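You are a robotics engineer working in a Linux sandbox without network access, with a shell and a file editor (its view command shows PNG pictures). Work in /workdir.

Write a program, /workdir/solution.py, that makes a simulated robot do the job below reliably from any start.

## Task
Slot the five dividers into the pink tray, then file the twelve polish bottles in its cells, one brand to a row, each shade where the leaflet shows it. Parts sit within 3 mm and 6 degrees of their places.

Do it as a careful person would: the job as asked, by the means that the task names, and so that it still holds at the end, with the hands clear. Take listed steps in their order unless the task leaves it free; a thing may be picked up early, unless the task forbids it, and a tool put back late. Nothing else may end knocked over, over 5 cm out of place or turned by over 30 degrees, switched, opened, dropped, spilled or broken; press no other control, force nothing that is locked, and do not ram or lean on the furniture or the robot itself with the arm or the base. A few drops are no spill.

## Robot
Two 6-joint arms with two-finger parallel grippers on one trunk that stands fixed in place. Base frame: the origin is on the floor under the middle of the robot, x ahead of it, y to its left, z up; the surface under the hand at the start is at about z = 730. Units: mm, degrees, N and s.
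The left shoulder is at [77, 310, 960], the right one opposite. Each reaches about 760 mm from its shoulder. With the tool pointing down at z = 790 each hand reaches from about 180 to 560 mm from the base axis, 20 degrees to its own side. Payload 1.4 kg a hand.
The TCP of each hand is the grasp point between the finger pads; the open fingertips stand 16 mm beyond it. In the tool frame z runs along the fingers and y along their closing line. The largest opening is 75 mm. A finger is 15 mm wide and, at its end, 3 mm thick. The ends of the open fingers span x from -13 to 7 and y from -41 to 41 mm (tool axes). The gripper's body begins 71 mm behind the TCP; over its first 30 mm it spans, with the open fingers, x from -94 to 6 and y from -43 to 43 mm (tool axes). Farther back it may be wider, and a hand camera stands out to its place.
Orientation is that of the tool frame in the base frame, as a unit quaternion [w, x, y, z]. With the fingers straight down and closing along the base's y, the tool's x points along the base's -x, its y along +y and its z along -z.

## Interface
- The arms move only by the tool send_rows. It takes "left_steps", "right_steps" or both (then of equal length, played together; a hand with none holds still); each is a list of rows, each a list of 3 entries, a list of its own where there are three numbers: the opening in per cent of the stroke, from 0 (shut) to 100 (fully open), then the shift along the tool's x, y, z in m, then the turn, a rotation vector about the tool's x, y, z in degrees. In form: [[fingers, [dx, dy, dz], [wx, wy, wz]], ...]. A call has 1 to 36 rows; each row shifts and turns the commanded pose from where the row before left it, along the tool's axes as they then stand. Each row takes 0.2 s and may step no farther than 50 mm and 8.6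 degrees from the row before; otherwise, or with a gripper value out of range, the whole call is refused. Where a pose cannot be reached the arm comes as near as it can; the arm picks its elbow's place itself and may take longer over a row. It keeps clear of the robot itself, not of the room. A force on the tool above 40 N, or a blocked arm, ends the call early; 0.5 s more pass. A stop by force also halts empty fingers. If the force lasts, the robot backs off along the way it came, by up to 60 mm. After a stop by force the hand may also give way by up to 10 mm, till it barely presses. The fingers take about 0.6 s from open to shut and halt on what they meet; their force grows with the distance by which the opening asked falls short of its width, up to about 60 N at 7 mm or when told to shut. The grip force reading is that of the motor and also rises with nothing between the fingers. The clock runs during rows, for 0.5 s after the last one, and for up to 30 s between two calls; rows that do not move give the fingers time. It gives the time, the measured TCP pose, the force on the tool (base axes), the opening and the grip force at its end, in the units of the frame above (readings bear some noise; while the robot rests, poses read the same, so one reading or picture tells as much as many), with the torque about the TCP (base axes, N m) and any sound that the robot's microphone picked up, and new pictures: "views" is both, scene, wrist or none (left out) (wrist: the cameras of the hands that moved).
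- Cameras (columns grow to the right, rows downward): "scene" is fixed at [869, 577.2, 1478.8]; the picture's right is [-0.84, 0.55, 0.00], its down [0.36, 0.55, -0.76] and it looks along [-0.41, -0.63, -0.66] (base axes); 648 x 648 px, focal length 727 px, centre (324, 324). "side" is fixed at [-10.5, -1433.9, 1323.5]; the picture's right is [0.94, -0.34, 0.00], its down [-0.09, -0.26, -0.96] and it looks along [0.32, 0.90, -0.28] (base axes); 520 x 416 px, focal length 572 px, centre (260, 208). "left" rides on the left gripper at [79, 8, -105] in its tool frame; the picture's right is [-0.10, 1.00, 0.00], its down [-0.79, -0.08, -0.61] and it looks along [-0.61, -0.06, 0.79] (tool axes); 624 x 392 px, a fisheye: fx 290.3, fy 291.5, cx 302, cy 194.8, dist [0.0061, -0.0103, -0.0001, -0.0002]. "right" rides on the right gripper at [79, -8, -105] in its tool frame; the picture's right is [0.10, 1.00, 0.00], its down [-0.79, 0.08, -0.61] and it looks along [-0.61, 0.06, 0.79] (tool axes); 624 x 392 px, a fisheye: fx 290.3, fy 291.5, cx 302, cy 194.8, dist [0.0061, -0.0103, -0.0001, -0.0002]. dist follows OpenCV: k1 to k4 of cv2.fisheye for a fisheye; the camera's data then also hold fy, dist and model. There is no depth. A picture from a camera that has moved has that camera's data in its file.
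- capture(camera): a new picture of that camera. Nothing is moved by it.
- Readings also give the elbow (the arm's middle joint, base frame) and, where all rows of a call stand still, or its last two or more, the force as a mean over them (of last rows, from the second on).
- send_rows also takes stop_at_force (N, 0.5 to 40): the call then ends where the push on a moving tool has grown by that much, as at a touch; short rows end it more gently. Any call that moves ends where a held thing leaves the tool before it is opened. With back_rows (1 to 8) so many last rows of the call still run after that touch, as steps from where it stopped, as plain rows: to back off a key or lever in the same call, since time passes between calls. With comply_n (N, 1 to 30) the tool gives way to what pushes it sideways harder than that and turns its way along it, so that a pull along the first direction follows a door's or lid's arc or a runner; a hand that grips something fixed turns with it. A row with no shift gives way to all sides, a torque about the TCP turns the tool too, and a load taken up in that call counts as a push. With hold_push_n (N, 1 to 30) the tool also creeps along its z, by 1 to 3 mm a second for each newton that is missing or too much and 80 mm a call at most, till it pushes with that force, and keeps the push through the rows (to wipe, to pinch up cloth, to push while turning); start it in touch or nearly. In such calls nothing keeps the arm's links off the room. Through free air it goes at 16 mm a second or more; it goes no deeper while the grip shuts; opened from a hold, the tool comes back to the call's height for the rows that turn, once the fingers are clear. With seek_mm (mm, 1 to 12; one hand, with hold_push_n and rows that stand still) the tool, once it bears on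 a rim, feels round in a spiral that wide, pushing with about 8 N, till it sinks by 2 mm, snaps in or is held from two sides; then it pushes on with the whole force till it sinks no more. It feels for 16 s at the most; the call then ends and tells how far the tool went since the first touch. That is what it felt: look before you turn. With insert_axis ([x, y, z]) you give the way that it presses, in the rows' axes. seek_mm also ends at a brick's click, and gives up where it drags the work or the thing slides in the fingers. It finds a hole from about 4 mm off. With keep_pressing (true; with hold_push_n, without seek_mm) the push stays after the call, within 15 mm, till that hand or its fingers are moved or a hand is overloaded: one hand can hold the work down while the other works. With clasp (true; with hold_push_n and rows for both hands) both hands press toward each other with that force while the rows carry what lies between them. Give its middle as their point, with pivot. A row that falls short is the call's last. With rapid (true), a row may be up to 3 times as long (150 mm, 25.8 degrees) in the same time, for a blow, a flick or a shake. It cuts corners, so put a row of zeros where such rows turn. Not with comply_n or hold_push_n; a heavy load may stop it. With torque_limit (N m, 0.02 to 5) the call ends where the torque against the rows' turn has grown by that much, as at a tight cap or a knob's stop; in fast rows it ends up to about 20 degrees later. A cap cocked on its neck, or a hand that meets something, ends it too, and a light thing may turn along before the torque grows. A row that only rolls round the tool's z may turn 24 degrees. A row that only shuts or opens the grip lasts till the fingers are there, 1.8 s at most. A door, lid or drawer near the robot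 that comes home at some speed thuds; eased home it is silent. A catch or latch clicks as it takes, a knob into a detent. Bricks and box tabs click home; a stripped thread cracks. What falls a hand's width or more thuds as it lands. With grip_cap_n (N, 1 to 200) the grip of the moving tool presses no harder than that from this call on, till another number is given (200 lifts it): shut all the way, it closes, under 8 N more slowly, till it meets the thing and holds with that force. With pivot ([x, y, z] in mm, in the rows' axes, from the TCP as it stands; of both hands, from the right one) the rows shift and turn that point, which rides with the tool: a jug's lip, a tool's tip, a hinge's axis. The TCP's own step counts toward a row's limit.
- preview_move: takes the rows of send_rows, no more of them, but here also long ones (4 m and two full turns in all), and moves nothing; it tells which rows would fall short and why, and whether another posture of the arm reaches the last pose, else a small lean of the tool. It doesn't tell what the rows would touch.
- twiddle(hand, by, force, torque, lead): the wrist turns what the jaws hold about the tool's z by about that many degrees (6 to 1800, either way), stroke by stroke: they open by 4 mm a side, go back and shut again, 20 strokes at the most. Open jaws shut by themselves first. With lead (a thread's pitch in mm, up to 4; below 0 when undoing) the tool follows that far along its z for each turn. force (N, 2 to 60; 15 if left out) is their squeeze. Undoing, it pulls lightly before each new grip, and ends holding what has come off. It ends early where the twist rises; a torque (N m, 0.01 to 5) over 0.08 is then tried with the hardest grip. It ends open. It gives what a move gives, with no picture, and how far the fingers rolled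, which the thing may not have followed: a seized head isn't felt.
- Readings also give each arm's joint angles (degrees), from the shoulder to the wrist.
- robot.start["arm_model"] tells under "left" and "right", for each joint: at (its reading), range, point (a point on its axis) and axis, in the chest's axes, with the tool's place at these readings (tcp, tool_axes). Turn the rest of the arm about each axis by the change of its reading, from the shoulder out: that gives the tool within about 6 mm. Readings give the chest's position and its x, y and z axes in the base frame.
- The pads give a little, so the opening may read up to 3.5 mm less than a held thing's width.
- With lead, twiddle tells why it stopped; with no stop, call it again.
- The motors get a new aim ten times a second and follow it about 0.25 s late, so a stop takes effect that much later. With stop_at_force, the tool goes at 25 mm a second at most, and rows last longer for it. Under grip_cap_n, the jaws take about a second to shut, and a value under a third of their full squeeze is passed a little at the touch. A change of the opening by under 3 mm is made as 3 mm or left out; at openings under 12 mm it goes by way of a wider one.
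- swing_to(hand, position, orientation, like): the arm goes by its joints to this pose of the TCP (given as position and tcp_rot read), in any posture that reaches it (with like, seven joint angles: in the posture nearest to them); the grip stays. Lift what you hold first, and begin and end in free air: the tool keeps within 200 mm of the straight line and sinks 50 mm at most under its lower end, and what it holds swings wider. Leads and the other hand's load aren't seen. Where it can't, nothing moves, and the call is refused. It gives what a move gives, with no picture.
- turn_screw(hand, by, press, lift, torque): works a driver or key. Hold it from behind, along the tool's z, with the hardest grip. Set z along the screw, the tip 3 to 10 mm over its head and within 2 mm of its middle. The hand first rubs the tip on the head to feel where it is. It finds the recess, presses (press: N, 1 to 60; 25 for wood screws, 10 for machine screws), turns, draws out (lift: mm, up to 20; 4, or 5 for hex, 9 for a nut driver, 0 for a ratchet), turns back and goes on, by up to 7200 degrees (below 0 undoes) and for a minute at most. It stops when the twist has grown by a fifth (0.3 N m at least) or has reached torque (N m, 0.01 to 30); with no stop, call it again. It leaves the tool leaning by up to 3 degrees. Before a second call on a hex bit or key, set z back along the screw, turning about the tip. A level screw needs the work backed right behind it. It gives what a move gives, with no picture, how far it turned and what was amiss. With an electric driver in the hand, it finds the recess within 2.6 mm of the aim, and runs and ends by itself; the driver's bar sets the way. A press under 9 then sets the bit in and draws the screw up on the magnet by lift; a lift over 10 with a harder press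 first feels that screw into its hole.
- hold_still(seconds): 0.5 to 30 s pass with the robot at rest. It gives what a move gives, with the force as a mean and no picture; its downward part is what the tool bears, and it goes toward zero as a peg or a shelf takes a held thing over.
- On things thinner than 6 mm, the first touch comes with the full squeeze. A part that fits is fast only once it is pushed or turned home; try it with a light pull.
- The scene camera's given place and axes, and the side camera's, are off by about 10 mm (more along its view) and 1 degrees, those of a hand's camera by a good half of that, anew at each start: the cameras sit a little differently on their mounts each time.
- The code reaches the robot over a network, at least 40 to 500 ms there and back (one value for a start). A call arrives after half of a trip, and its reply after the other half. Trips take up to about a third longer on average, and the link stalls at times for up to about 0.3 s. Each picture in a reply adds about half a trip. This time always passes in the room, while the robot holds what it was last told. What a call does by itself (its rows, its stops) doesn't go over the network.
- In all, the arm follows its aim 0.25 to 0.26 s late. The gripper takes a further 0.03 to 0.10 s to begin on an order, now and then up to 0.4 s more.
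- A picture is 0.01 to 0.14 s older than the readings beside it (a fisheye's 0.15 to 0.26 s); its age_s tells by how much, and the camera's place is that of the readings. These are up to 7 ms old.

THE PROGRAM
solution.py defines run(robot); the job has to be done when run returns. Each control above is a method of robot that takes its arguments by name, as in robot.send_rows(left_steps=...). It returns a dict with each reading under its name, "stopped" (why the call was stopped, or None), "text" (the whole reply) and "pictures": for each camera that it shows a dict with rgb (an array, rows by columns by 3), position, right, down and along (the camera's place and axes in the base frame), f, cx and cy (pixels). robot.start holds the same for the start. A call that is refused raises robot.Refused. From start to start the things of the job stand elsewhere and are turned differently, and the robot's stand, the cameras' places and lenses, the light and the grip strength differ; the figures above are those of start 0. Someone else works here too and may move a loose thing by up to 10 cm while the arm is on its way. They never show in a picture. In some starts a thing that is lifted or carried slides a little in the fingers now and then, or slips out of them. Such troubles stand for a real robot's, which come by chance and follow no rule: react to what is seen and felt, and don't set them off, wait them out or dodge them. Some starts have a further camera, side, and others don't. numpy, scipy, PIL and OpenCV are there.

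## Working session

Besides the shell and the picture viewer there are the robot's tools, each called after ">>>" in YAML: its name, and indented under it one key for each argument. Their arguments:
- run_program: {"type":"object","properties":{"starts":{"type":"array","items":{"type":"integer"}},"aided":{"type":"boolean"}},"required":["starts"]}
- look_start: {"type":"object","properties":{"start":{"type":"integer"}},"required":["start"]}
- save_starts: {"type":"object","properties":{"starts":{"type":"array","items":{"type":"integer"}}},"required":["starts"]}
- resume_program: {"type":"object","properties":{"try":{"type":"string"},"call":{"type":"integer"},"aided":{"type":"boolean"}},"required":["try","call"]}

Start 0 reads:
time_s: 0.0
left_position: [272.1, 452.7, 953.0]
left_tcp_rot: [-0.006, -0.002, 1.0, 0.008]
left_wrist_force: [0.2, -0.6, -0.1]
left_wrist_torque: [0.0, 0.01, 0.0]
left_width: 74.9
left_finger_force: 0.1
left_joint angles: [-30.2, 6.2, 0.0, 104.4, 69.6, 91.1, -30.0]
left_elbow: [102.1, 323.9, 1221.8]
right_position: [354.7, -172.0, 955.5]
right_tcp_rot: [0.002, -0.002, 1.0, 0.008]
right_wrist_force: [-1.1, -0.7, -0.6]
right_wrist_torque: [0.04, 0.0, 0.02]
right_width: 74.9
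right_finger_force: 0.1
right_joint angles: [20.4, 19.6, 0.0, 87.1, 72.8, 89.2, 20.2]
right_elbow: [162.1, -262.0, 1209.0]
chest position: [0.1, 0.0, 960.0]
chest axes: [[1.0, 0.0, 0.0], [0.0, 1.0, 0.0], [0.0, 0.0, 1.0]]
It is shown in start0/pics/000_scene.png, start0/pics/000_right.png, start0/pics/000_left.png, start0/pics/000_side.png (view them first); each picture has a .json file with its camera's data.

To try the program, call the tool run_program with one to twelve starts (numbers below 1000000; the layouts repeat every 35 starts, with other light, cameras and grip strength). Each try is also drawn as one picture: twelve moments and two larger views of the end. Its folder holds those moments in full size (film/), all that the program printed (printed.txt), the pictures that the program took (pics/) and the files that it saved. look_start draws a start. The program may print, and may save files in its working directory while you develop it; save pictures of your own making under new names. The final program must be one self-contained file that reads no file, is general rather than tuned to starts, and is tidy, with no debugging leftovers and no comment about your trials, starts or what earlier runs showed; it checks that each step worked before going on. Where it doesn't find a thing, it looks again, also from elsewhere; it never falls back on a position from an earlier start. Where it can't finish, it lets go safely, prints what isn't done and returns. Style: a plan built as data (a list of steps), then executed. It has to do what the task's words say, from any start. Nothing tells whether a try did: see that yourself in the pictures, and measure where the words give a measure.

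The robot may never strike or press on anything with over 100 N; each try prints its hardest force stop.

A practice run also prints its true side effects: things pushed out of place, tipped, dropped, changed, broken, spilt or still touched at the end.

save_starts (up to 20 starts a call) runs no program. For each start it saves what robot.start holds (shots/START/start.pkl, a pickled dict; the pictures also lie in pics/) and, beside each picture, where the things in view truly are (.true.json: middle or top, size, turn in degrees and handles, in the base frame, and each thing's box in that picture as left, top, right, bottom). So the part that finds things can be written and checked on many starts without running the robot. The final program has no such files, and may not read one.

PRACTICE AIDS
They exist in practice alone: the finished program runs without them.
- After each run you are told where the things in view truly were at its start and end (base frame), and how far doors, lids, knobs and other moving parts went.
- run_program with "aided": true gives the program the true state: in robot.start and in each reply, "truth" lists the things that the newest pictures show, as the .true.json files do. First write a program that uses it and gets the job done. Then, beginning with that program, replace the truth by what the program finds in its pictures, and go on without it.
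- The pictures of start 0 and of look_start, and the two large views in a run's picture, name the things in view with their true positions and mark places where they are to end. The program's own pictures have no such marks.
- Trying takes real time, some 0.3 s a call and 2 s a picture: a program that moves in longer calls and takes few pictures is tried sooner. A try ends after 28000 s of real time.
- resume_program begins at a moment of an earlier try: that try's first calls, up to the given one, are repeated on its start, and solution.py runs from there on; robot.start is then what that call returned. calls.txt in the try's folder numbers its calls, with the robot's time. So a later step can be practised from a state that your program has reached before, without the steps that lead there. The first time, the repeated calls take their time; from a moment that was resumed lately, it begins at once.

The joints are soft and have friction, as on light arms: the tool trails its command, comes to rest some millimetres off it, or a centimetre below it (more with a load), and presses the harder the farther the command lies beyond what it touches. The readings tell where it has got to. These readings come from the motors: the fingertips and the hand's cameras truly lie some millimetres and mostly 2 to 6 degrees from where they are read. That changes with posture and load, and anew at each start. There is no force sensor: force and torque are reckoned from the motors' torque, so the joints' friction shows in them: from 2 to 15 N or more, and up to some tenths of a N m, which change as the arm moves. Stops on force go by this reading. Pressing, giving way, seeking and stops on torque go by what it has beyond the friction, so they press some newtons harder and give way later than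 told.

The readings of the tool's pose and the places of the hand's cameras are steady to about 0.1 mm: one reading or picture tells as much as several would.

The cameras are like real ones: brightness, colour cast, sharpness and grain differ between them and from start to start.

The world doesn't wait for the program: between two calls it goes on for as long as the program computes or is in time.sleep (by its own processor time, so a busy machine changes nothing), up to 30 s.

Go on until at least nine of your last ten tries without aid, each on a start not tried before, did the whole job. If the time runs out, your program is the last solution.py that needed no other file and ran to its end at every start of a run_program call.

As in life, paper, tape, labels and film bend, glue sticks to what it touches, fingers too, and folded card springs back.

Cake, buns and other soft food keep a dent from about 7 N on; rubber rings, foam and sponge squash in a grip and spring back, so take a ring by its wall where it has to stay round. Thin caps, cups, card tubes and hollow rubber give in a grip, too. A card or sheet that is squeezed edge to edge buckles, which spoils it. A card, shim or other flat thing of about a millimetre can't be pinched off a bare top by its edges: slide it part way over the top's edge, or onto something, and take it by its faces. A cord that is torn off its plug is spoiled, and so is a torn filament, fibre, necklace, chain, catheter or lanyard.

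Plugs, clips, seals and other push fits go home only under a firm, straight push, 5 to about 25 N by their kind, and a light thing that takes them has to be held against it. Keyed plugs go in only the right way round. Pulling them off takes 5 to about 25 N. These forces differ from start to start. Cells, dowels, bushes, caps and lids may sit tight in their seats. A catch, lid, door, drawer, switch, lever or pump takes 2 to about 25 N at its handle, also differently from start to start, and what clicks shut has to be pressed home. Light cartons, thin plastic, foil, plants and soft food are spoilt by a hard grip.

```bash
cd /workdir; ls -laR . | head -60; cat start0/pics/*.json; nproc; python3 --version
```

```text
.:
total 16
drwxr-xr-x  4 agent agent 4096 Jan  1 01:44 .
drwxr-xr-x 22 root  root  4096 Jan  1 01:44 ..
drwxr-xr-x  2 agent agent 4096 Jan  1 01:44 pics
drwxr-xr-x  3 agent agent 4096 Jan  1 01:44 start0

./pics:
total 8
drwxr-xr-x 2 agent agent 4096 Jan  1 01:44 .
drwxr-xr-x 4 agent agent 4096 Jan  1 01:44 ..

./start0:
total 12
drwxr-xr-x 3 agent agent 4096 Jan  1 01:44 .
drwxr-xr-x 4 agent agent 4096 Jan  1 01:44 ..
drwxr-xr-x 2 agent agent 4096 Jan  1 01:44 pics

./start0/pics:
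total 1728
drwxr-xr-x 2 agent agent   4096 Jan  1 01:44 .
drwxr-xr-x 3 agent agent   4096 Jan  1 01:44 ..
-rw-r--r-- 1 agent agent    272 Jan  1  1970 000_left.json
-rw-r--r-- 1 agent agent 309439 Jan  1  1970 000_left.png
-rw-r--r-- 1 agent agent    274 Jan  1  1970 000_right.json
-rw-r--r-- 1 agent agent 374056 Jan  1  1970 000_right.png
-rw-r--r-- 1 agent agent    195 Jan  1  1970 000_scene.json
-rw-r--r-- 1 agent agent 682044 Jan  1  1970 000_scene.png
-rw-r--r-- 1 agent agent    198 Jan  1  1970 000_side.json
-rw-r--r-- 1 agent agent 370237 Jan  1  1970 000_side.png
{"position": [194.0, 459.2, 1058.7], "right": [0.0961, 0.9953, 0.0134], "down": [0.7942, -0.0847, 0.6018], "along": [0.6, -0.0472, -0.7985], "f": 290.3, "cx": 302.0, "cy": 194.8, "fy": 291.5, "dist": [0.0061, -0.0103, -0.0001, -0.0002], "model": "fisheye", "age_s": 0.237}{"position": [274.9, -181.1, 1059.1], "right": [-0.0999, 0.9949, 0.0134], "down": [0.7847, 0.0705, 0.6158], "along": [0.6118, 0.072, -0.7878], "f": 290.3, "cx": 302.0, "cy": 194.8, "fy": 291.5, "dist": [0.0061, -0.0103, -0.0001, -0.0002], "model": "fisheye", "age_s": 0.171}{"position": [869.0, 577.2, 1478.8], "right": [-0.8377, 0.5461, 0.0], "down": [0.358, 0.5492, -0.7552], "along": [-0.4124, -0.6326, -0.6555], "f": 727.2, "cx": 324.0, "cy": 324.0, "age_s": 0.039}{"position": [-10.5, -1433.9, 1323.5], "right": [0.9419, -0.3359, 0.0], "down": [-0.0941, -0.2639, -0.9599], "along": [0.3224, 0.9042, -0.2802], "f": 571.5, "cx": 260.0, "cy": 208.0, "age_s": 0.036}2
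Python 3.13.15
```

View /workdir/start0/pics/000_scene.png

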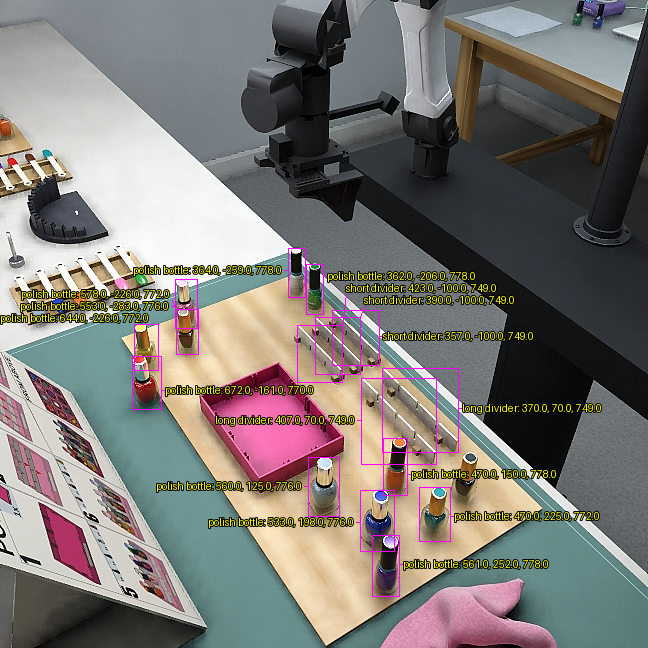

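View /workdir/start0/pics/000_right.png

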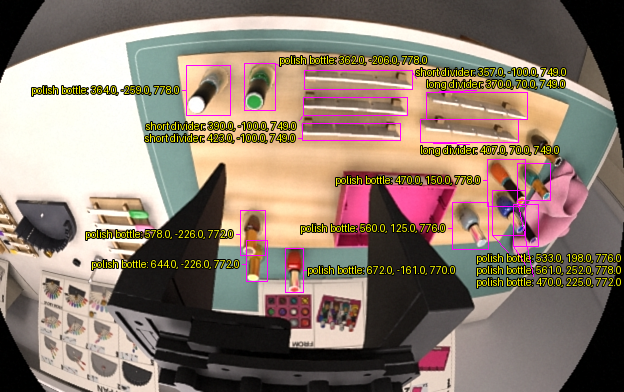

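View /workdir/start0/pics/000_left.png

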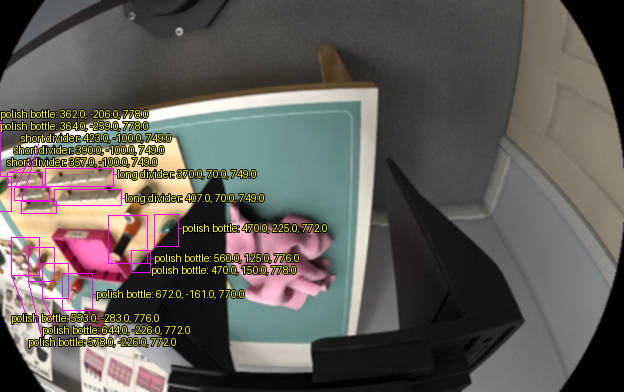

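View /workdir/start0/pics/000_side.png

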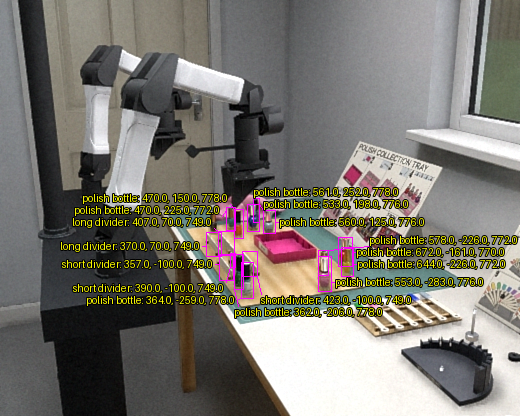

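>>> save_starts:
  starts: [0,1,2,3,4,5,6,7,8,9,10,11,12,13,14,15,16,17,18,19]

```text
shots/0: start.pkl, pics/000_scene.true.json, pics/000_right.true.json, pics/000_left.true.json, pics/000_side.true.json
shots/1: start.pkl, pics/000_scene.true.json, pics/000_right.true.json, pics/000_left.true.json, pics/000_side.true.json
shots/2: start.pkl, pics/000_scene.true.json, pics/000_right.true.json, pics/000_left.true.json, pics/000_side.true.json
shots/3: start.pkl, pics/000_scene.true.json, pics/000_right.true.json, pics/000_left.true.json, pics/000_side.true.json
shots/4: start.pkl, pics/000_scene.true.json, pics/000_right.true.json, pics/000_left.true.json, pics/000_side.true.json
shots/5: start.pkl, pics/000_scene.true.json, pics/000_right.true.json, pics/000_left.true.json, pics/000_side.true.json
shots/6: start.pkl, pics/000_scene.true.json, pics/000_right.true.json, pics/000_left.true.json, pics/000_side.true.json
shots/7: start.pkl, pics/000_scene.true.json, pics/000_right.true.json, pics/000_left.true.json, pics/000_side.true.json
shots/8: start.pkl, pics/000_scene.true.json, pics/000_right.true.json, pics/000_left.true.json, pics/000_side.true.json
shots/9: start.pkl, pics/000_scene.true.json, pics/000_right.true.json, pics/000_left.true.json, pics/000_side.true.json
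shots/10: start.pkl, pics/000_scene.true.json, pics/000_right.true.json, pics/000_left.true.json, pics/000_side.true.json
shots/11: start.pkl, pics/000_scene.true.json, pics/000_right.true.json, pics/000_left.true.json, pics/000_side.true.json
shots/12: start.pkl, pics/000_scene.true.json, pics/000_right.true.json, pics/000_left.true.json, pics/000_side.true.json
shots/13: start.pkl, pics/000_scene.true.json, pics/000_right.true.json, pics/000_left.true.json, pics/000_side.true.json
shots/14: start.pkl, pics/000_scene.true.json, pics/000_right.true.json, pics/000_left.true.json, pics/000_side.true.json
shots/15: start.pkl, pics/000_scene.true.json, pics/000_right.true.json, pics/000_left.true.json, pics/000_side.true.json
shots/16: start.pkl, pics/000_scene.true.json, pics/000_right.true.json, pics/000_left.true.json, pics/000_side.true.json
shots/17: start.pkl, pics/000_scene.true.json, pics/000_right.true.json, pics/000_left.true.json, pics/000_side.true.json
shots/18: start.pkl, pics/000_scene.true.json, pics/000_right.true.json, pics/000_left.true.json, pics/000_side.true.json
shots/19: start.pkl, pics/000_scene.true.json, pics/000_right.true.json, pics/000_left.true.json, pics/000_side.true.json
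```

>>> save_starts:
  starts: [20,21,22,23,24,25,26,27,28,29,30,31,32,33,34,35,36,37,38,39]

```text
shots/20: start.pkl, pics/000_scene.true.json, pics/000_right.true.json, pics/000_left.true.json, pics/000_side.true.json
shots/21: start.pkl, pics/000_scene.true.json, pics/000_right.true.json, pics/000_left.true.json, pics/000_side.true.json
shots/22: start.pkl, pics/000_scene.true.json, pics/000_right.true.json, pics/000_left.true.json, pics/000_side.true.json
shots/23: start.pkl, pics/000_scene.true.json, pics/000_right.true.json, pics/000_left.true.json, pics/000_side.true.json
shots/24: start.pkl, pics/000_scene.true.json, pics/000_right.true.json, pics/000_left.true.json, pics/000_side.true.json
shots/25: start.pkl, pics/000_scene.true.json, pics/000_right.true.json, pics/000_left.true.json, pics/000_side.true.json
shots/26: start.pkl, pics/000_scene.true.json, pics/000_right.true.json, pics/000_left.true.json, pics/000_side.true.json
shots/27: start.pkl, pics/000_scene.true.json, pics/000_right.true.json, pics/000_left.true.json, pics/000_side.true.json
shots/28: start.pkl, pics/000_scene.true.json, pics/000_right.true.json, pics/000_left.true.json, pics/000_side.true.json
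shots/29: start.pkl, pics/000_scene.true.json, pics/000_right.true.json, pics/000_left.true.json, pics/000_side.true.json
shots/30: start.pkl, pics/000_scene.true.json, pics/000_right.true.json, pics/000_left.true.json, pics/000_side.true.json
shots/31: start.pkl, pics/000_scene.true.json, pics/000_right.true.json, pics/000_left.true.json, pics/000_side.true.json
shots/32: start.pkl, pics/000_scene.true.json, pics/000_right.true.json, pics/000_left.true.json, pics/000_side.true.json
shots/33: start.pkl, pics/000_scene.true.json, pics/000_right.true.json, pics/000_left.true.json, pics/000_side.true.json
shots/34: start.pkl, pics/000_scene.true.json, pics/000_right.true.json, pics/000_left.true.json, pics/000_side.true.json
shots/35: start.pkl, pics/000_scene.true.json, pics/000_right.true.json, pics/000_left.true.json, pics/000_side.true.json
shots/36: start.pkl, pics/000_scene.true.json, pics/000_right.true.json, pics/000_left.true.json, pics/000_side.true.json
shots/37: start.pkl, pics/000_scene.true.json, pics/000_right.true.json, pics/000_left.true.json, pics/000_side.true.json
shots/38: start.pkl, pics/000_scene.true.json, pics/000_right.true.json, pics/000_left.true.json, pics/000_side.true.json
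shots/39: start.pkl, pics/000_scene.true.json, pics/000_right.true.json, pics/000_left.true.json, pics/000_side.true.json
```

```bash
cd /workdir; ls -R shots/0; cat shots/0/pics/000_scene.true.json; python3 -c "
import pickle
s=pickle.load(open('shots/0/start.pkl','rb'))
for k,v in s.items():
    if k!='pictures': print(k,':',v)
for k,v in s['pictures'].items(): print(k,{a:(b if a!='rgb' else b.shape) for a,b in v.items()})
"; pip list 2>/dev/null; free -g
```

```text
shots/0:
pics
start.pkl

shots/0/pics:
000_left.json
000_left.png
000_left.true.json
000_right.json
000_right.png
000_right.true.json
000_scene.json
000_scene.png
000_scene.true.json
000_side.json
000_side.png
000_side.true.json
{"time_s": 0.0, "things": [{"name": "long divider", "centre": [370.0, 70.0, 749.0], "size": [160.0, 2.0, 26.0], "yaw": -90.0, "tilt": 0, "foot_top_z": [736.0, 762.0], "box": [382, 368, 458, 452]}, {"name": "long divider", "centre": [407.0, 70.0, 749.0], "size": [160.0, 2.0, 26.0], "yaw": -90.0, "tilt": 0, "foot_top_z": [736.0, 762.0], "box": [361, 378, 436, 464]}, {"name": "short divider", "centre": [357.0, -100.0, 749.0], "size": [119.0, 2.0, 26.0], "yaw": -90.0, "tilt": 0, "foot_top_z": [736.0, 762.0], "box": [332, 310, 379, 365]}, {"name": "short divider", "centre": [390.0, -100.0, 749.0], "size": [119.0, 2.0, 26.0], "yaw": -90.0, "tilt": 0, "foot_top_z": [736.0, 762.0], "box": [315, 317, 360, 374]}, {"name": "short divider", "centre": [423.0, -100.0, 749.0], "size": [119.0, 2.0, 26.0], "yaw": -90.0, "tilt": 0, "foot_top_z": [736.0, 762.0], "box": [297, 325, 342, 382]}, {"name": "polish bottle", "centre": [672.0, -161.0, 770.0], "size": [33.0, 31.0, 80.0], "yaw": 2.0, "tilt": 0, "foot_top_z": [730.0, 810.0], "box": [132, 356, 161, 409]}, {"name": "polish bottle", "centre": [560.0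, 125.0, 776.0], "size": [33.0, 31.0, 80.0], "yaw": -5.0, "tilt": 0, "foot_top_z": [736.0, 816.0], "box": [308, 457, 339, 516]}, {"name": "polish bottle", "centre": [553.0, -283.0, 776.0], "size": [33.0, 31.0, 80.0], "yaw": -115.0, "tilt": 0, "foot_top_z": [736.0, 816.0], "box": [175, 279, 197, 328]}, {"name": "polish bottle", "centre": [533.0, 198.0, 776.0], "size": [33.0, 31.0, 80.0], "yaw": 99.0, "tilt": 0, "foot_top_z": [736.0, 816.0], "box": [360, 490, 394, 551]}, {"name": "polish bottle", "centre": [470.0, 150.0, 778.0], "size": [29.0, 29.0, 84.0], "yaw": -104.0, "tilt": 0, "foot_top_z": [736.0, 820.0], "box": [383, 438, 407, 495]}, {"name": "polish bottle", "centre": [364.0, -259.0, 778.0], "size": [29.0, 29.0, 84.0], "yaw": 21.0, "tilt": 0, "foot_top_z": [736.0, 820.0], "box": [288, 248, 305, 297]}, {"name": "polish bottle", "centre": [561.0, 252.0, 778.0], "size": [29.0, 29.0, 84.0], "yaw": -1.0, "tilt": 0, "foot_top_z": [736.0, 820.0], "box": [372, 535, 399, 596]}, {"name": "polish bottle", "centre": [362.0, -206.0, 778.0], "size": [29.0, 29.0, 84.0], "yaw": 114.0, "tilt": 0, "foot_top_z": [736.0, 820.0], "box": [306, 264, 323, 314]}, {"name": "polish bottle", "centre": [644.0, -226.0, 772.0], "size": [26.0, 26.0, 72.0], "yaw": -128.0, "tilt": 0, "foot_top_z": [736.0, 808.0], "box": [134, 324, 158, 370]}, {"name": "polish bottle", "centre": [470.0, 225.0, 772.0], "size": [26.0, 26.0, 72.0], "yaw": -83.0, "tilt": 0, "foot_top_z": [736.0, 808.0], "box": [419, 487, 450, 541]}, {"name": "polish bottle", "centre": [578.0, -226.0, 772.0], "size": [26.0, 26.0, 72.0], "yaw": -130.0, "tilt": 0, "foot_top_z": [736.0, 808.0], "box": [176, 309, 198, 354]}]}stopped : None
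text : time_s: 0.0
left_position: [272.1, 452.7, 953.0]
left_tcp_rot: [-0.006, -0.002, 1.0, 0.008]
left_wrist_force: [0.2, -0.6, -0.1]
left_wrist_torque: [0.0, 0.01, 0.0]
left_width: 74.9
left_finger_force: 0.1
left_joint angles: [-30.2, 6.2, 0.0, 104.4, 69.6, 91.1, -30.0]
left_elbow: [102.1, 323.9, 1221.8]
right_position: [354.7, -172.0, 955.5]
right_tcp_rot: [0.002, -0.002, 1.0, 0.008]
right_wrist_force: [-1.1, -0.7, -0.6]
right_wrist_torque: [0.04, 0.0, 0.02]
right_width: 74.9
right_finger_force: 0.1
right_joint angles: [20.4, 19.6, 0.0, 87.1, 72.8, 89.2, 20.2]
right_elbow: [162.1, -262.0, 1209.0]
chest position: [0.1, 0.0, 960.0]
chest axes: [[1.0, 0.0, 0.0], [0.0, 1.0, 0.0], [0.0, 0.0, 1.0]]
time_s : 0.0
left_position : [272.1, 452.7, 953.0]
left_tcp_rot : [-0.006, -0.002, 1.0, 0.008]
left_wrist_force : [0.2, -0.6, -0.1]
left_wrist_torque : [0.0, 0.01, 0.0]
left_width : 74.9
left_finger_force : 0.1
left_joint angles : [-30.2, 6.2, 0.0, 104.4, 69.6, 91.1, -30.0]
left_elbow : [102.1, 323.9, 1221.8]
right_position : [354.7, -172.0, 955.5]
right_tcp_rot : [0.002, -0.002, 1.0, 0.008]
right_wrist_force : [-1.1, -0.7, -0.6]
right_wrist_torque : [0.04, 0.0, 0.02]
right_width : 74.9
right_finger_force : 0.1
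right_joint angles : [20.4, 19.6, 0.0, 87.1, 72.8, 89.2, 20.2]
right_elbow : [162.1, -262.0, 1209.0]
chest position : [0.1, 0.0, 960.0]
chest axes : [[1.0, 0.0, 0.0], [0.0, 1.0, 0.0], [0.0, 0.0, 1.0]]
arm_model : {'left': {'at': [-30.19, 6.16, 0.0, 104.36, 69.61, 91.13, -30.04], 'range': [[-148.0, 173.0], [-88.0, 118.0], [0.0, 0.0], [2.0, 175.0], [-88.0, 88.0], [2.0, 178.0], [-118.0, 118.0]], 'point': [[60.0, 300.0, -40.9], [77.3, 310.0, 0.0], [77.3, 310.0, 0.0], [101.8, 324.3, 262.5], [318.3, 450.3, 232.8], [352.3, 470.1, 158.7], [317.7, 450.8, 123.5]], 'axis': [[0.0, 0.0, -1.0], [-0.5029, 0.8643, 0.0], [0.0, 0.0, 0.0], [-0.5029, 0.8643, 0.0], [-0.5029, 0.8643, 0.0], [0.8643, 0.5029, -0.0024], [0.012, -0.0159, 0.9998]], 'slides': [False, False, False, False, False, False, False], 'tcp': [272.2, 452.7, -7.0], 'tool_axes': [[-0.9999, -0.0027, 0.0119], [-0.0025, 0.9999, 0.0159], [-0.012, 0.0159, -0.9998]]}, 'right': {'at': [20.38, 19.56, 0.0, 87.14, 72.84, 89.23, 20.18], 'range': [[-148.0, 173.0], [-88.0, 118.0], [0.0, 0.0], [2.0, 175.0], [-88.0, 88.0], [2.0, 178.0], [-118.0, 118.0]], 'point': [[60.0, -300.0, -40.9], [78.7, -293.0, 0.0], [78.7, -293.0, 0.0], [161.6, -262.2, 248.8], [397.7, -174.5, 235.8], [435.3, -160.6, 162.1], [398.4, -173.8, 126.5]], 'axis': [[0.0, 0.0, 1.0], [-0.3483, 0.9374, 0.0], [0.0, 0.0, 0.0], [-0.3483, 0.9374, 0.0], [-0.3483, 0.9374, 0.0], [-0.9374, -0.3482, -0.0079], [0.0028, 0.0153, -0.9999]], 'slides': [False, False, False, False, False, False, False], 'tcp': [354.8, -171.9, -4.6], 'tool_axes': [[-1.0, -0.0035, -0.0028], [-0.0035, 0.9999, 0.0153], [0.0028, 0.0153, -0.9999]]}}
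scene {'position': array([ 869. ,  577.2, 1478.8]), 'right': array([-0.8377,  0.5461,  0.    ]), 'down': array([ 0.358 ,  0.5492, -0.7552]), 'along': array([-0.4124, -0.6326, -0.6555]), 'f': 727.2, 'cx': 324.0, 'cy': 324.0, 'age_s': 0.039, 'rgb': (648, 648, 3)}
right {'position': array([ 274.9, -181.1, 1059.1]), 'right': array([-0.0999,  0.9949,  0.0134]), 'down': array([0.7847, 0.0705, 0.6158]), 'along': array([ 0.6118,  0.072 , -0.7878]), 'f': 290.3, 'cx': 302.0, 'cy': 194.8, 'fy': 291.5, 'dist': array([ 0.0061, -0.0103, -0.0001, -0.0002]), 'model': 'fisheye', 'age_s': 0.171, 'rgb': (392, 624, 3)}
left {'position': array([ 194. ,  459.2, 1058.7]), 'right': array([0.0961, 0.9953, 0.0134]), 'down': array([ 0.7942, -0.0847,  0.6018]), 'along': array([ 0.6   , -0.0472, -0.7985]), 'f': 290.3, 'cx': 302.0, 'cy': 194.8, 'fy': 291.5, 'dist': array([ 0.0061, -0.0103, -0.0001, -0.0002]), 'model': 'fisheye', 'age_s': 0.237, 'rgb': (392, 624, 3)}
side {'position': array([  -10.5, -1433.9,  1323.5]), 'right': array([ 0.9419, -0.3359,  0.    ]), 'down': array([-0.0941, -0.2639, -0.9599]), 'along': array([ 0.3224,  0.9042, -0.2802]), 'f': 571.5, 'cx': 260.0, 'cy': 208.0, 'age_s': 0.036, 'rgb': (416, 520, 3)}
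               total        used        free      shared  buff/cache   available
Mem:               3           0           3           0           0           3
Swap:              0           0           0
```

```bash
cd /workdir; mkdir -p v; cat > mont.py <<'E'
import cv2,sys,numpy as np
def mont(ims,cols,out,labels=None):
    h=max(i.shape[0] for i in ims); w=max(i.shape[1] for i in ims)
    rows=(len(ims)+cols-1)//cols
    M=np.zeros((rows*h,cols*w,3),np.uint8)
    for k,i in enumerate(ims):
        i=i.copy()
        if i.ndim==2: i=cv2.cvtColor(i,cv2.COLOR_GRAY2BGR)
        if labels: cv2.putText(i,str(labels[k]),(3,14),0,0.5,(0,255,255),1,cv2.LINE_AA)
        M[(k//cols)*h:(k//cols)*h+i.shape[0],(k%cols)*w:(k%cols)*w+i.shape[1]]=i
    cv2.imwrite(out,M)
E
python3 -c "
import cv2,pickle
from mont import mont
print(cv2.__version__)
import scipy,numpy; print(scipy.__version__,numpy.__version__)
S=[pickle.load(open(f'shots/{i}/start.pkl','rb')) for i in range(40)]
mont([s['pictures']['scene']['rgb'][...,::-1] for s in S[:6]],3,'v/a.png',list(range(6)))
mont([s['pictures']['scene']['rgb'][...,::-1] for s in S[6:12]],3,'v/b.png',list(range(6,12)))
cv2.imwrite('v/c.png',cv2.resize(S[0]['pictures']['right']['rgb'][...,::-1],None,fx=2.5,fy=2.5,interpolation=cv2.INTER_CUBIC))
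for i,s in enumerate(S): print(i,s['left_position'],s['right_position'],s['chest position'],list(s['pictures']),s['pictures']['scene']['position'],s['pictures']['scene']['f'],s['pictures']['left']['f'],s['pictures']['left']['rgb'].shape)
"
```

```text
4.12.0
1.16.1 2.3.5
0 [272.1, 452.7, 953.0] [354.7, -172.0, 955.5] [0.1, 0.0, 960.0] ['scene', 'right', 'left', 'side'] [ 869.   577.2 1478.8] 727.2 290.3 (392, 624, 3)
1 [288.6, 425.1, 984.1] [326.1, -217.9, 954.7] [-0.2, 0.1, 960.0] ['scene', 'right', 'left', 'side'] [ 319.7  551.1 1604.6] 638.6 290.3 (392, 624, 3)
2 [298.7, 301.3, 953.7] [269.4, -34.2, 956.2] [-0.1, -0.2, 960.0] ['scene', 'right', 'left', 'side'] [ 774.8 -162.5 1591. ] 632.5 290.3 (392, 624, 3)
3 [267.3, 52.5, 956.0] [340.0, -200.8, 955.4] [0.0, 0.1, 960.0] ['scene', 'right', 'left', 'side'] [ 853.5 -516.8 1373. ] 668.2 290.3 (392, 624, 3)
4 [270.2, 39.1, 956.0] [301.1, -254.5, 1000.5] [0.2, 0.0, 959.8] ['scene', 'right', 'left', 'side'] [ 445.6 -832.2 1343.2] 611.6 290.3 (392, 624, 3)
5 [266.2, 56.1, 995.1] [319.4, -277.1, 954.8] [0.0, -0.1, 959.9] ['scene', 'right', 'left', 'side'] [   45.6 -1055.3  1597.7] 890.2 290.3 (392, 624, 3)
6 [249.9, 476.1, 1005.8] [274.1, -448.5, 953.0] [-0.1, -0.0, 960.2] ['scene', 'right', 'left', 'side'] [ 943.6 1043.9 1591.5] 890.2 290.3 (392, 624, 3)
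7 [252.3, 475.6, 992.1] [342.3, -508.8, 956.0] [-0.2, 0.1, 960.0] ['scene', 'right', 'left', 'side'] [ 319.2  526.6 1703.8] 666.2 290.3 (392, 624, 3)
8 [266.3, 69.2, 1010.9] [350.9, -178.9, 955.4] [-0.1, 0.0, 960.2] ['scene', 'right', 'left', 'side'] [ 661.5  446.9 1495.4] 639.8 290.3 (392, 624, 3)
9 [261.2, 84.2, 995.7] [352.2, -178.6, 955.5] [0.2, -0.0, 960.2] ['scene', 'right', 'left', 'side'] [ 984.3 -208.4 1499.6] 634.3 290.3 (392, 624, 3)
10 [313.9, 119.3, 955.3] [316.4, -536.1, 955.7] [0.1, 0.1, 960.1] ['scene', 'right', 'left', 'side'] [ 687.5 -850.8 1398.6] 801.6 290.3 (392, 624, 3)
11 [309.8, 243.9, 1013.7] [327.4, -73.6, 956.1] [-0.1, -0.0, 960.0] ['scene', 'right', 'left', 'side'] [ 280.1  819.1 1386.1] 690.0 290.3 (392, 624, 3)
12 [286.7, 423.2, 991.8] [372.7, -208.8, 955.3] [0.1, 0.0, 960.0] ['scene', 'right', 'left', 'side'] [ 822.6  489.7 1602.8] 736.0 290.3 (392, 624, 3)
13 [340.2, 507.7, 957.0] [336.7, -206.2, 955.1] [0.2, 0.3, 959.9] ['scene', 'right', 'left', 'side'] [ -96.5 -800.9 2236.4] 890.2 290.3 (392, 624, 3)
14 [274.1, 20.9, 955.8] [287.6, -270.0, 954.1] [0.1, -0.0, 960.0] ['scene', 'right', 'left', 'side'] [ 185.2  773.9 1773.5] 890.2 290.3 (392, 624, 3)
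15 [311.0, 248.1, 954.8] [288.1, -421.3, 982.5] [-0.2, -0.0, 959.9] ['scene', 'right', 'left', 'side'] [ 833.8 -552.7 1414.9] 726.3 290.3 (392, 624, 3)
16 [293.7, 159.8, 1016.8] [261.7, -84.1, 1004.5] [-0.1, -0.1, 960.0] ['scene', 'right', 'left', 'side'] [ 158.8  702.1 1409.2] 587.8 290.3 (392, 624, 3)
17 [273.5, 39.7, 955.6] [285.2, -272.5, 1026.9] [0.1, 0.1, 959.9] ['scene', 'right', 'left', 'side'] [ 811.9 -151.1 1558.4] 663.6 290.3 (392, 624, 3)
18 [333.3, 209.7, 987.0] [291.5, -411.2, 951.3] [-0.0, -0.0, 959.9] ['scene', 'right', 'left', 'side'] [ 937.9 -409.6 1493.7] 644.6 290.3 (392, 624, 3)
19 [307.5, 128.1, 991.3] [353.8, -174.2, 955.3] [0.2, 0.1, 960.1] ['scene', 'right', 'left', 'side'] [ -20.5  931.  1728.5] 890.2 290.3 (392, 624, 3)
20 [312.3, 115.2, 955.6] [311.9, -118.3, 955.3] [-0.1, -0.0, 959.9] ['scene', 'right', 'left', 'side'] [ 831.  -202.2 1554. ] 678.3 290.3 (392, 624, 3)
21 [298.5, 558.0, 955.8] [281.4, -437.0, 1001.6] [-0.0, -0.3, 960.1] ['scene', 'right', 'left', 'side'] [ 327.6  934.7 1908.8] 890.2 290.3 (392, 624, 3)
22 [318.3, 102.1, 956.1] [329.2, -522.1, 955.3] [0.1, -0.1, 960.0] ['scene', 'right', 'left', 'side'] [ 718.6 -609.3 1577.7] 795.2 290.3 (392, 624, 3)
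23 [281.0, 572.0, 956.0] [322.7, -83.5, 955.8] [-0.0, -0.3, 960.0] ['scene', 'right', 'left', 'side'] [ 452.3  889.3 1434.3] 808.8 290.3 (392, 624, 3)
24 [312.0, 116.2, 955.6] [328.0, -524.1, 956.1] [0.0, 0.0, 960.1] ['scene', 'right', 'left', 'side'] [ 856.2 -546.1 1580.4] 731.0 290.3 (392, 624, 3)
25 [339.5, 205.5, 954.6] [267.6, -64.4, 987.8] [0.1, 0.1, 959.8] ['scene', 'right', 'left', 'side'] [ 175.4 -976.5 1533.7] 780.9 290.3 (392, 624, 3)
26 [311.6, 106.1, 956.0] [358.0, -169.0, 955.4] [0.1, -0.0, 960.2] ['scene', 'right', 'left', 'side'] [ 798.8  402.2 1515.4] 666.6 290.3 (392, 624, 3)
27 [317.5, 99.1, 955.7] [333.3, -211.8, 955.5] [0.0, 0.2, 960.0] ['scene', 'right', 'left', 'side'] [ 813.9 -549.1 1513. ] 584.1 290.3 (392, 624, 3)
28 [288.0, 422.1, 1003.3] [322.1, -228.1, 978.0] [-0.2, -0.3, 959.9] ['scene', 'right', 'left', 'side'] [ 371.7 -669.7 1438.5] 555.2 290.3 (392, 624, 3)
29 [382.0, 213.1, 955.5] [324.1, -83.9, 955.6] [0.1, 0.0, 959.9] ['scene', 'right', 'left', 'side'] [ 818.4 -380.6 1459.9] 608.8 290.3 (392, 624, 3)
30 [249.1, 480.2, 999.2] [315.6, -117.6, 955.4] [0.0, -0.2, 960.0] ['scene', 'right', 'left', 'side'] [1070.9 -263.3 1431.6] 693.1 290.3 (392, 624, 3)
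31 [250.4, 478.3, 1001.6] [273.1, -445.1, 1016.7] [0.1, 0.1, 959.8] ['scene', 'right', 'left', 'side'] [ 231.2 -515.3 1661.9] 717.6 290.3 (392, 624, 3)
32 [271.5, 50.5, 955.7] [323.7, -227.0, 954.8] [-0.2, 0.0, 960.0] ['scene', 'right', 'left', 'side'] [ 141.1  842.7 1652. ] 881.6 290.3 (392, 624, 3)
33 [251.3, 102.0, 1017.3] [330.3, -519.7, 956.1] [0.1, -0.1, 960.1] ['scene', 'right', 'left', 'side'] [ 951.  -586.8 1369.1] 561.3 290.3 (392, 624, 3)
34 [310.4, 124.8, 998.0] [304.4, -135.0, 954.9] [0.0, -0.1, 960.1] ['scene', 'right', 'left', 'side'] [ 792.8  374.8 1526.6] 642.6 290.3 (392, 624, 3)
35 [271.0, 450.4, 953.3] [358.9, -163.6, 955.5] [0.0, 0.2, 959.9] ['scene', 'right', 'left', 'side'] [ 756.7  999.5 1640.8] 890.2 290.3 (392, 624, 3)
36 [287.4, 425.6, 1006.1] [329.3, -213.9, 993.8] [0.1, -0.0, 960.2] ['scene', 'right', 'left', 'side'] [ 389.3  584.8 1592.5] 634.3 290.3 (392, 624, 3)
37 [272.0, 287.8, 954.0] [271.3, -13.3, 956.5] [0.0, -0.0, 959.9] ['scene', 'right', 'left', 'side'] [ 605.2 -587.  1330.3] 618.2 290.3 (392, 624, 3)
38 [269.1, 43.0, 956.0] [314.4, -238.9, 1015.4] [0.1, -0.0, 960.0] ['scene', 'right', 'left', 'side'] [ 763.7   74.8 1616.5] 628.1 290.3 (392, 624, 3)
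39 [273.9, 30.6, 991.2] [304.3, -250.9, 1018.8] [0.2, 0.1, 959.9] ['scene', 'right', 'left', 'side'] [  220.3 -1398.8  1839.9] 890.2 290.3 (392, 624, 3)
```

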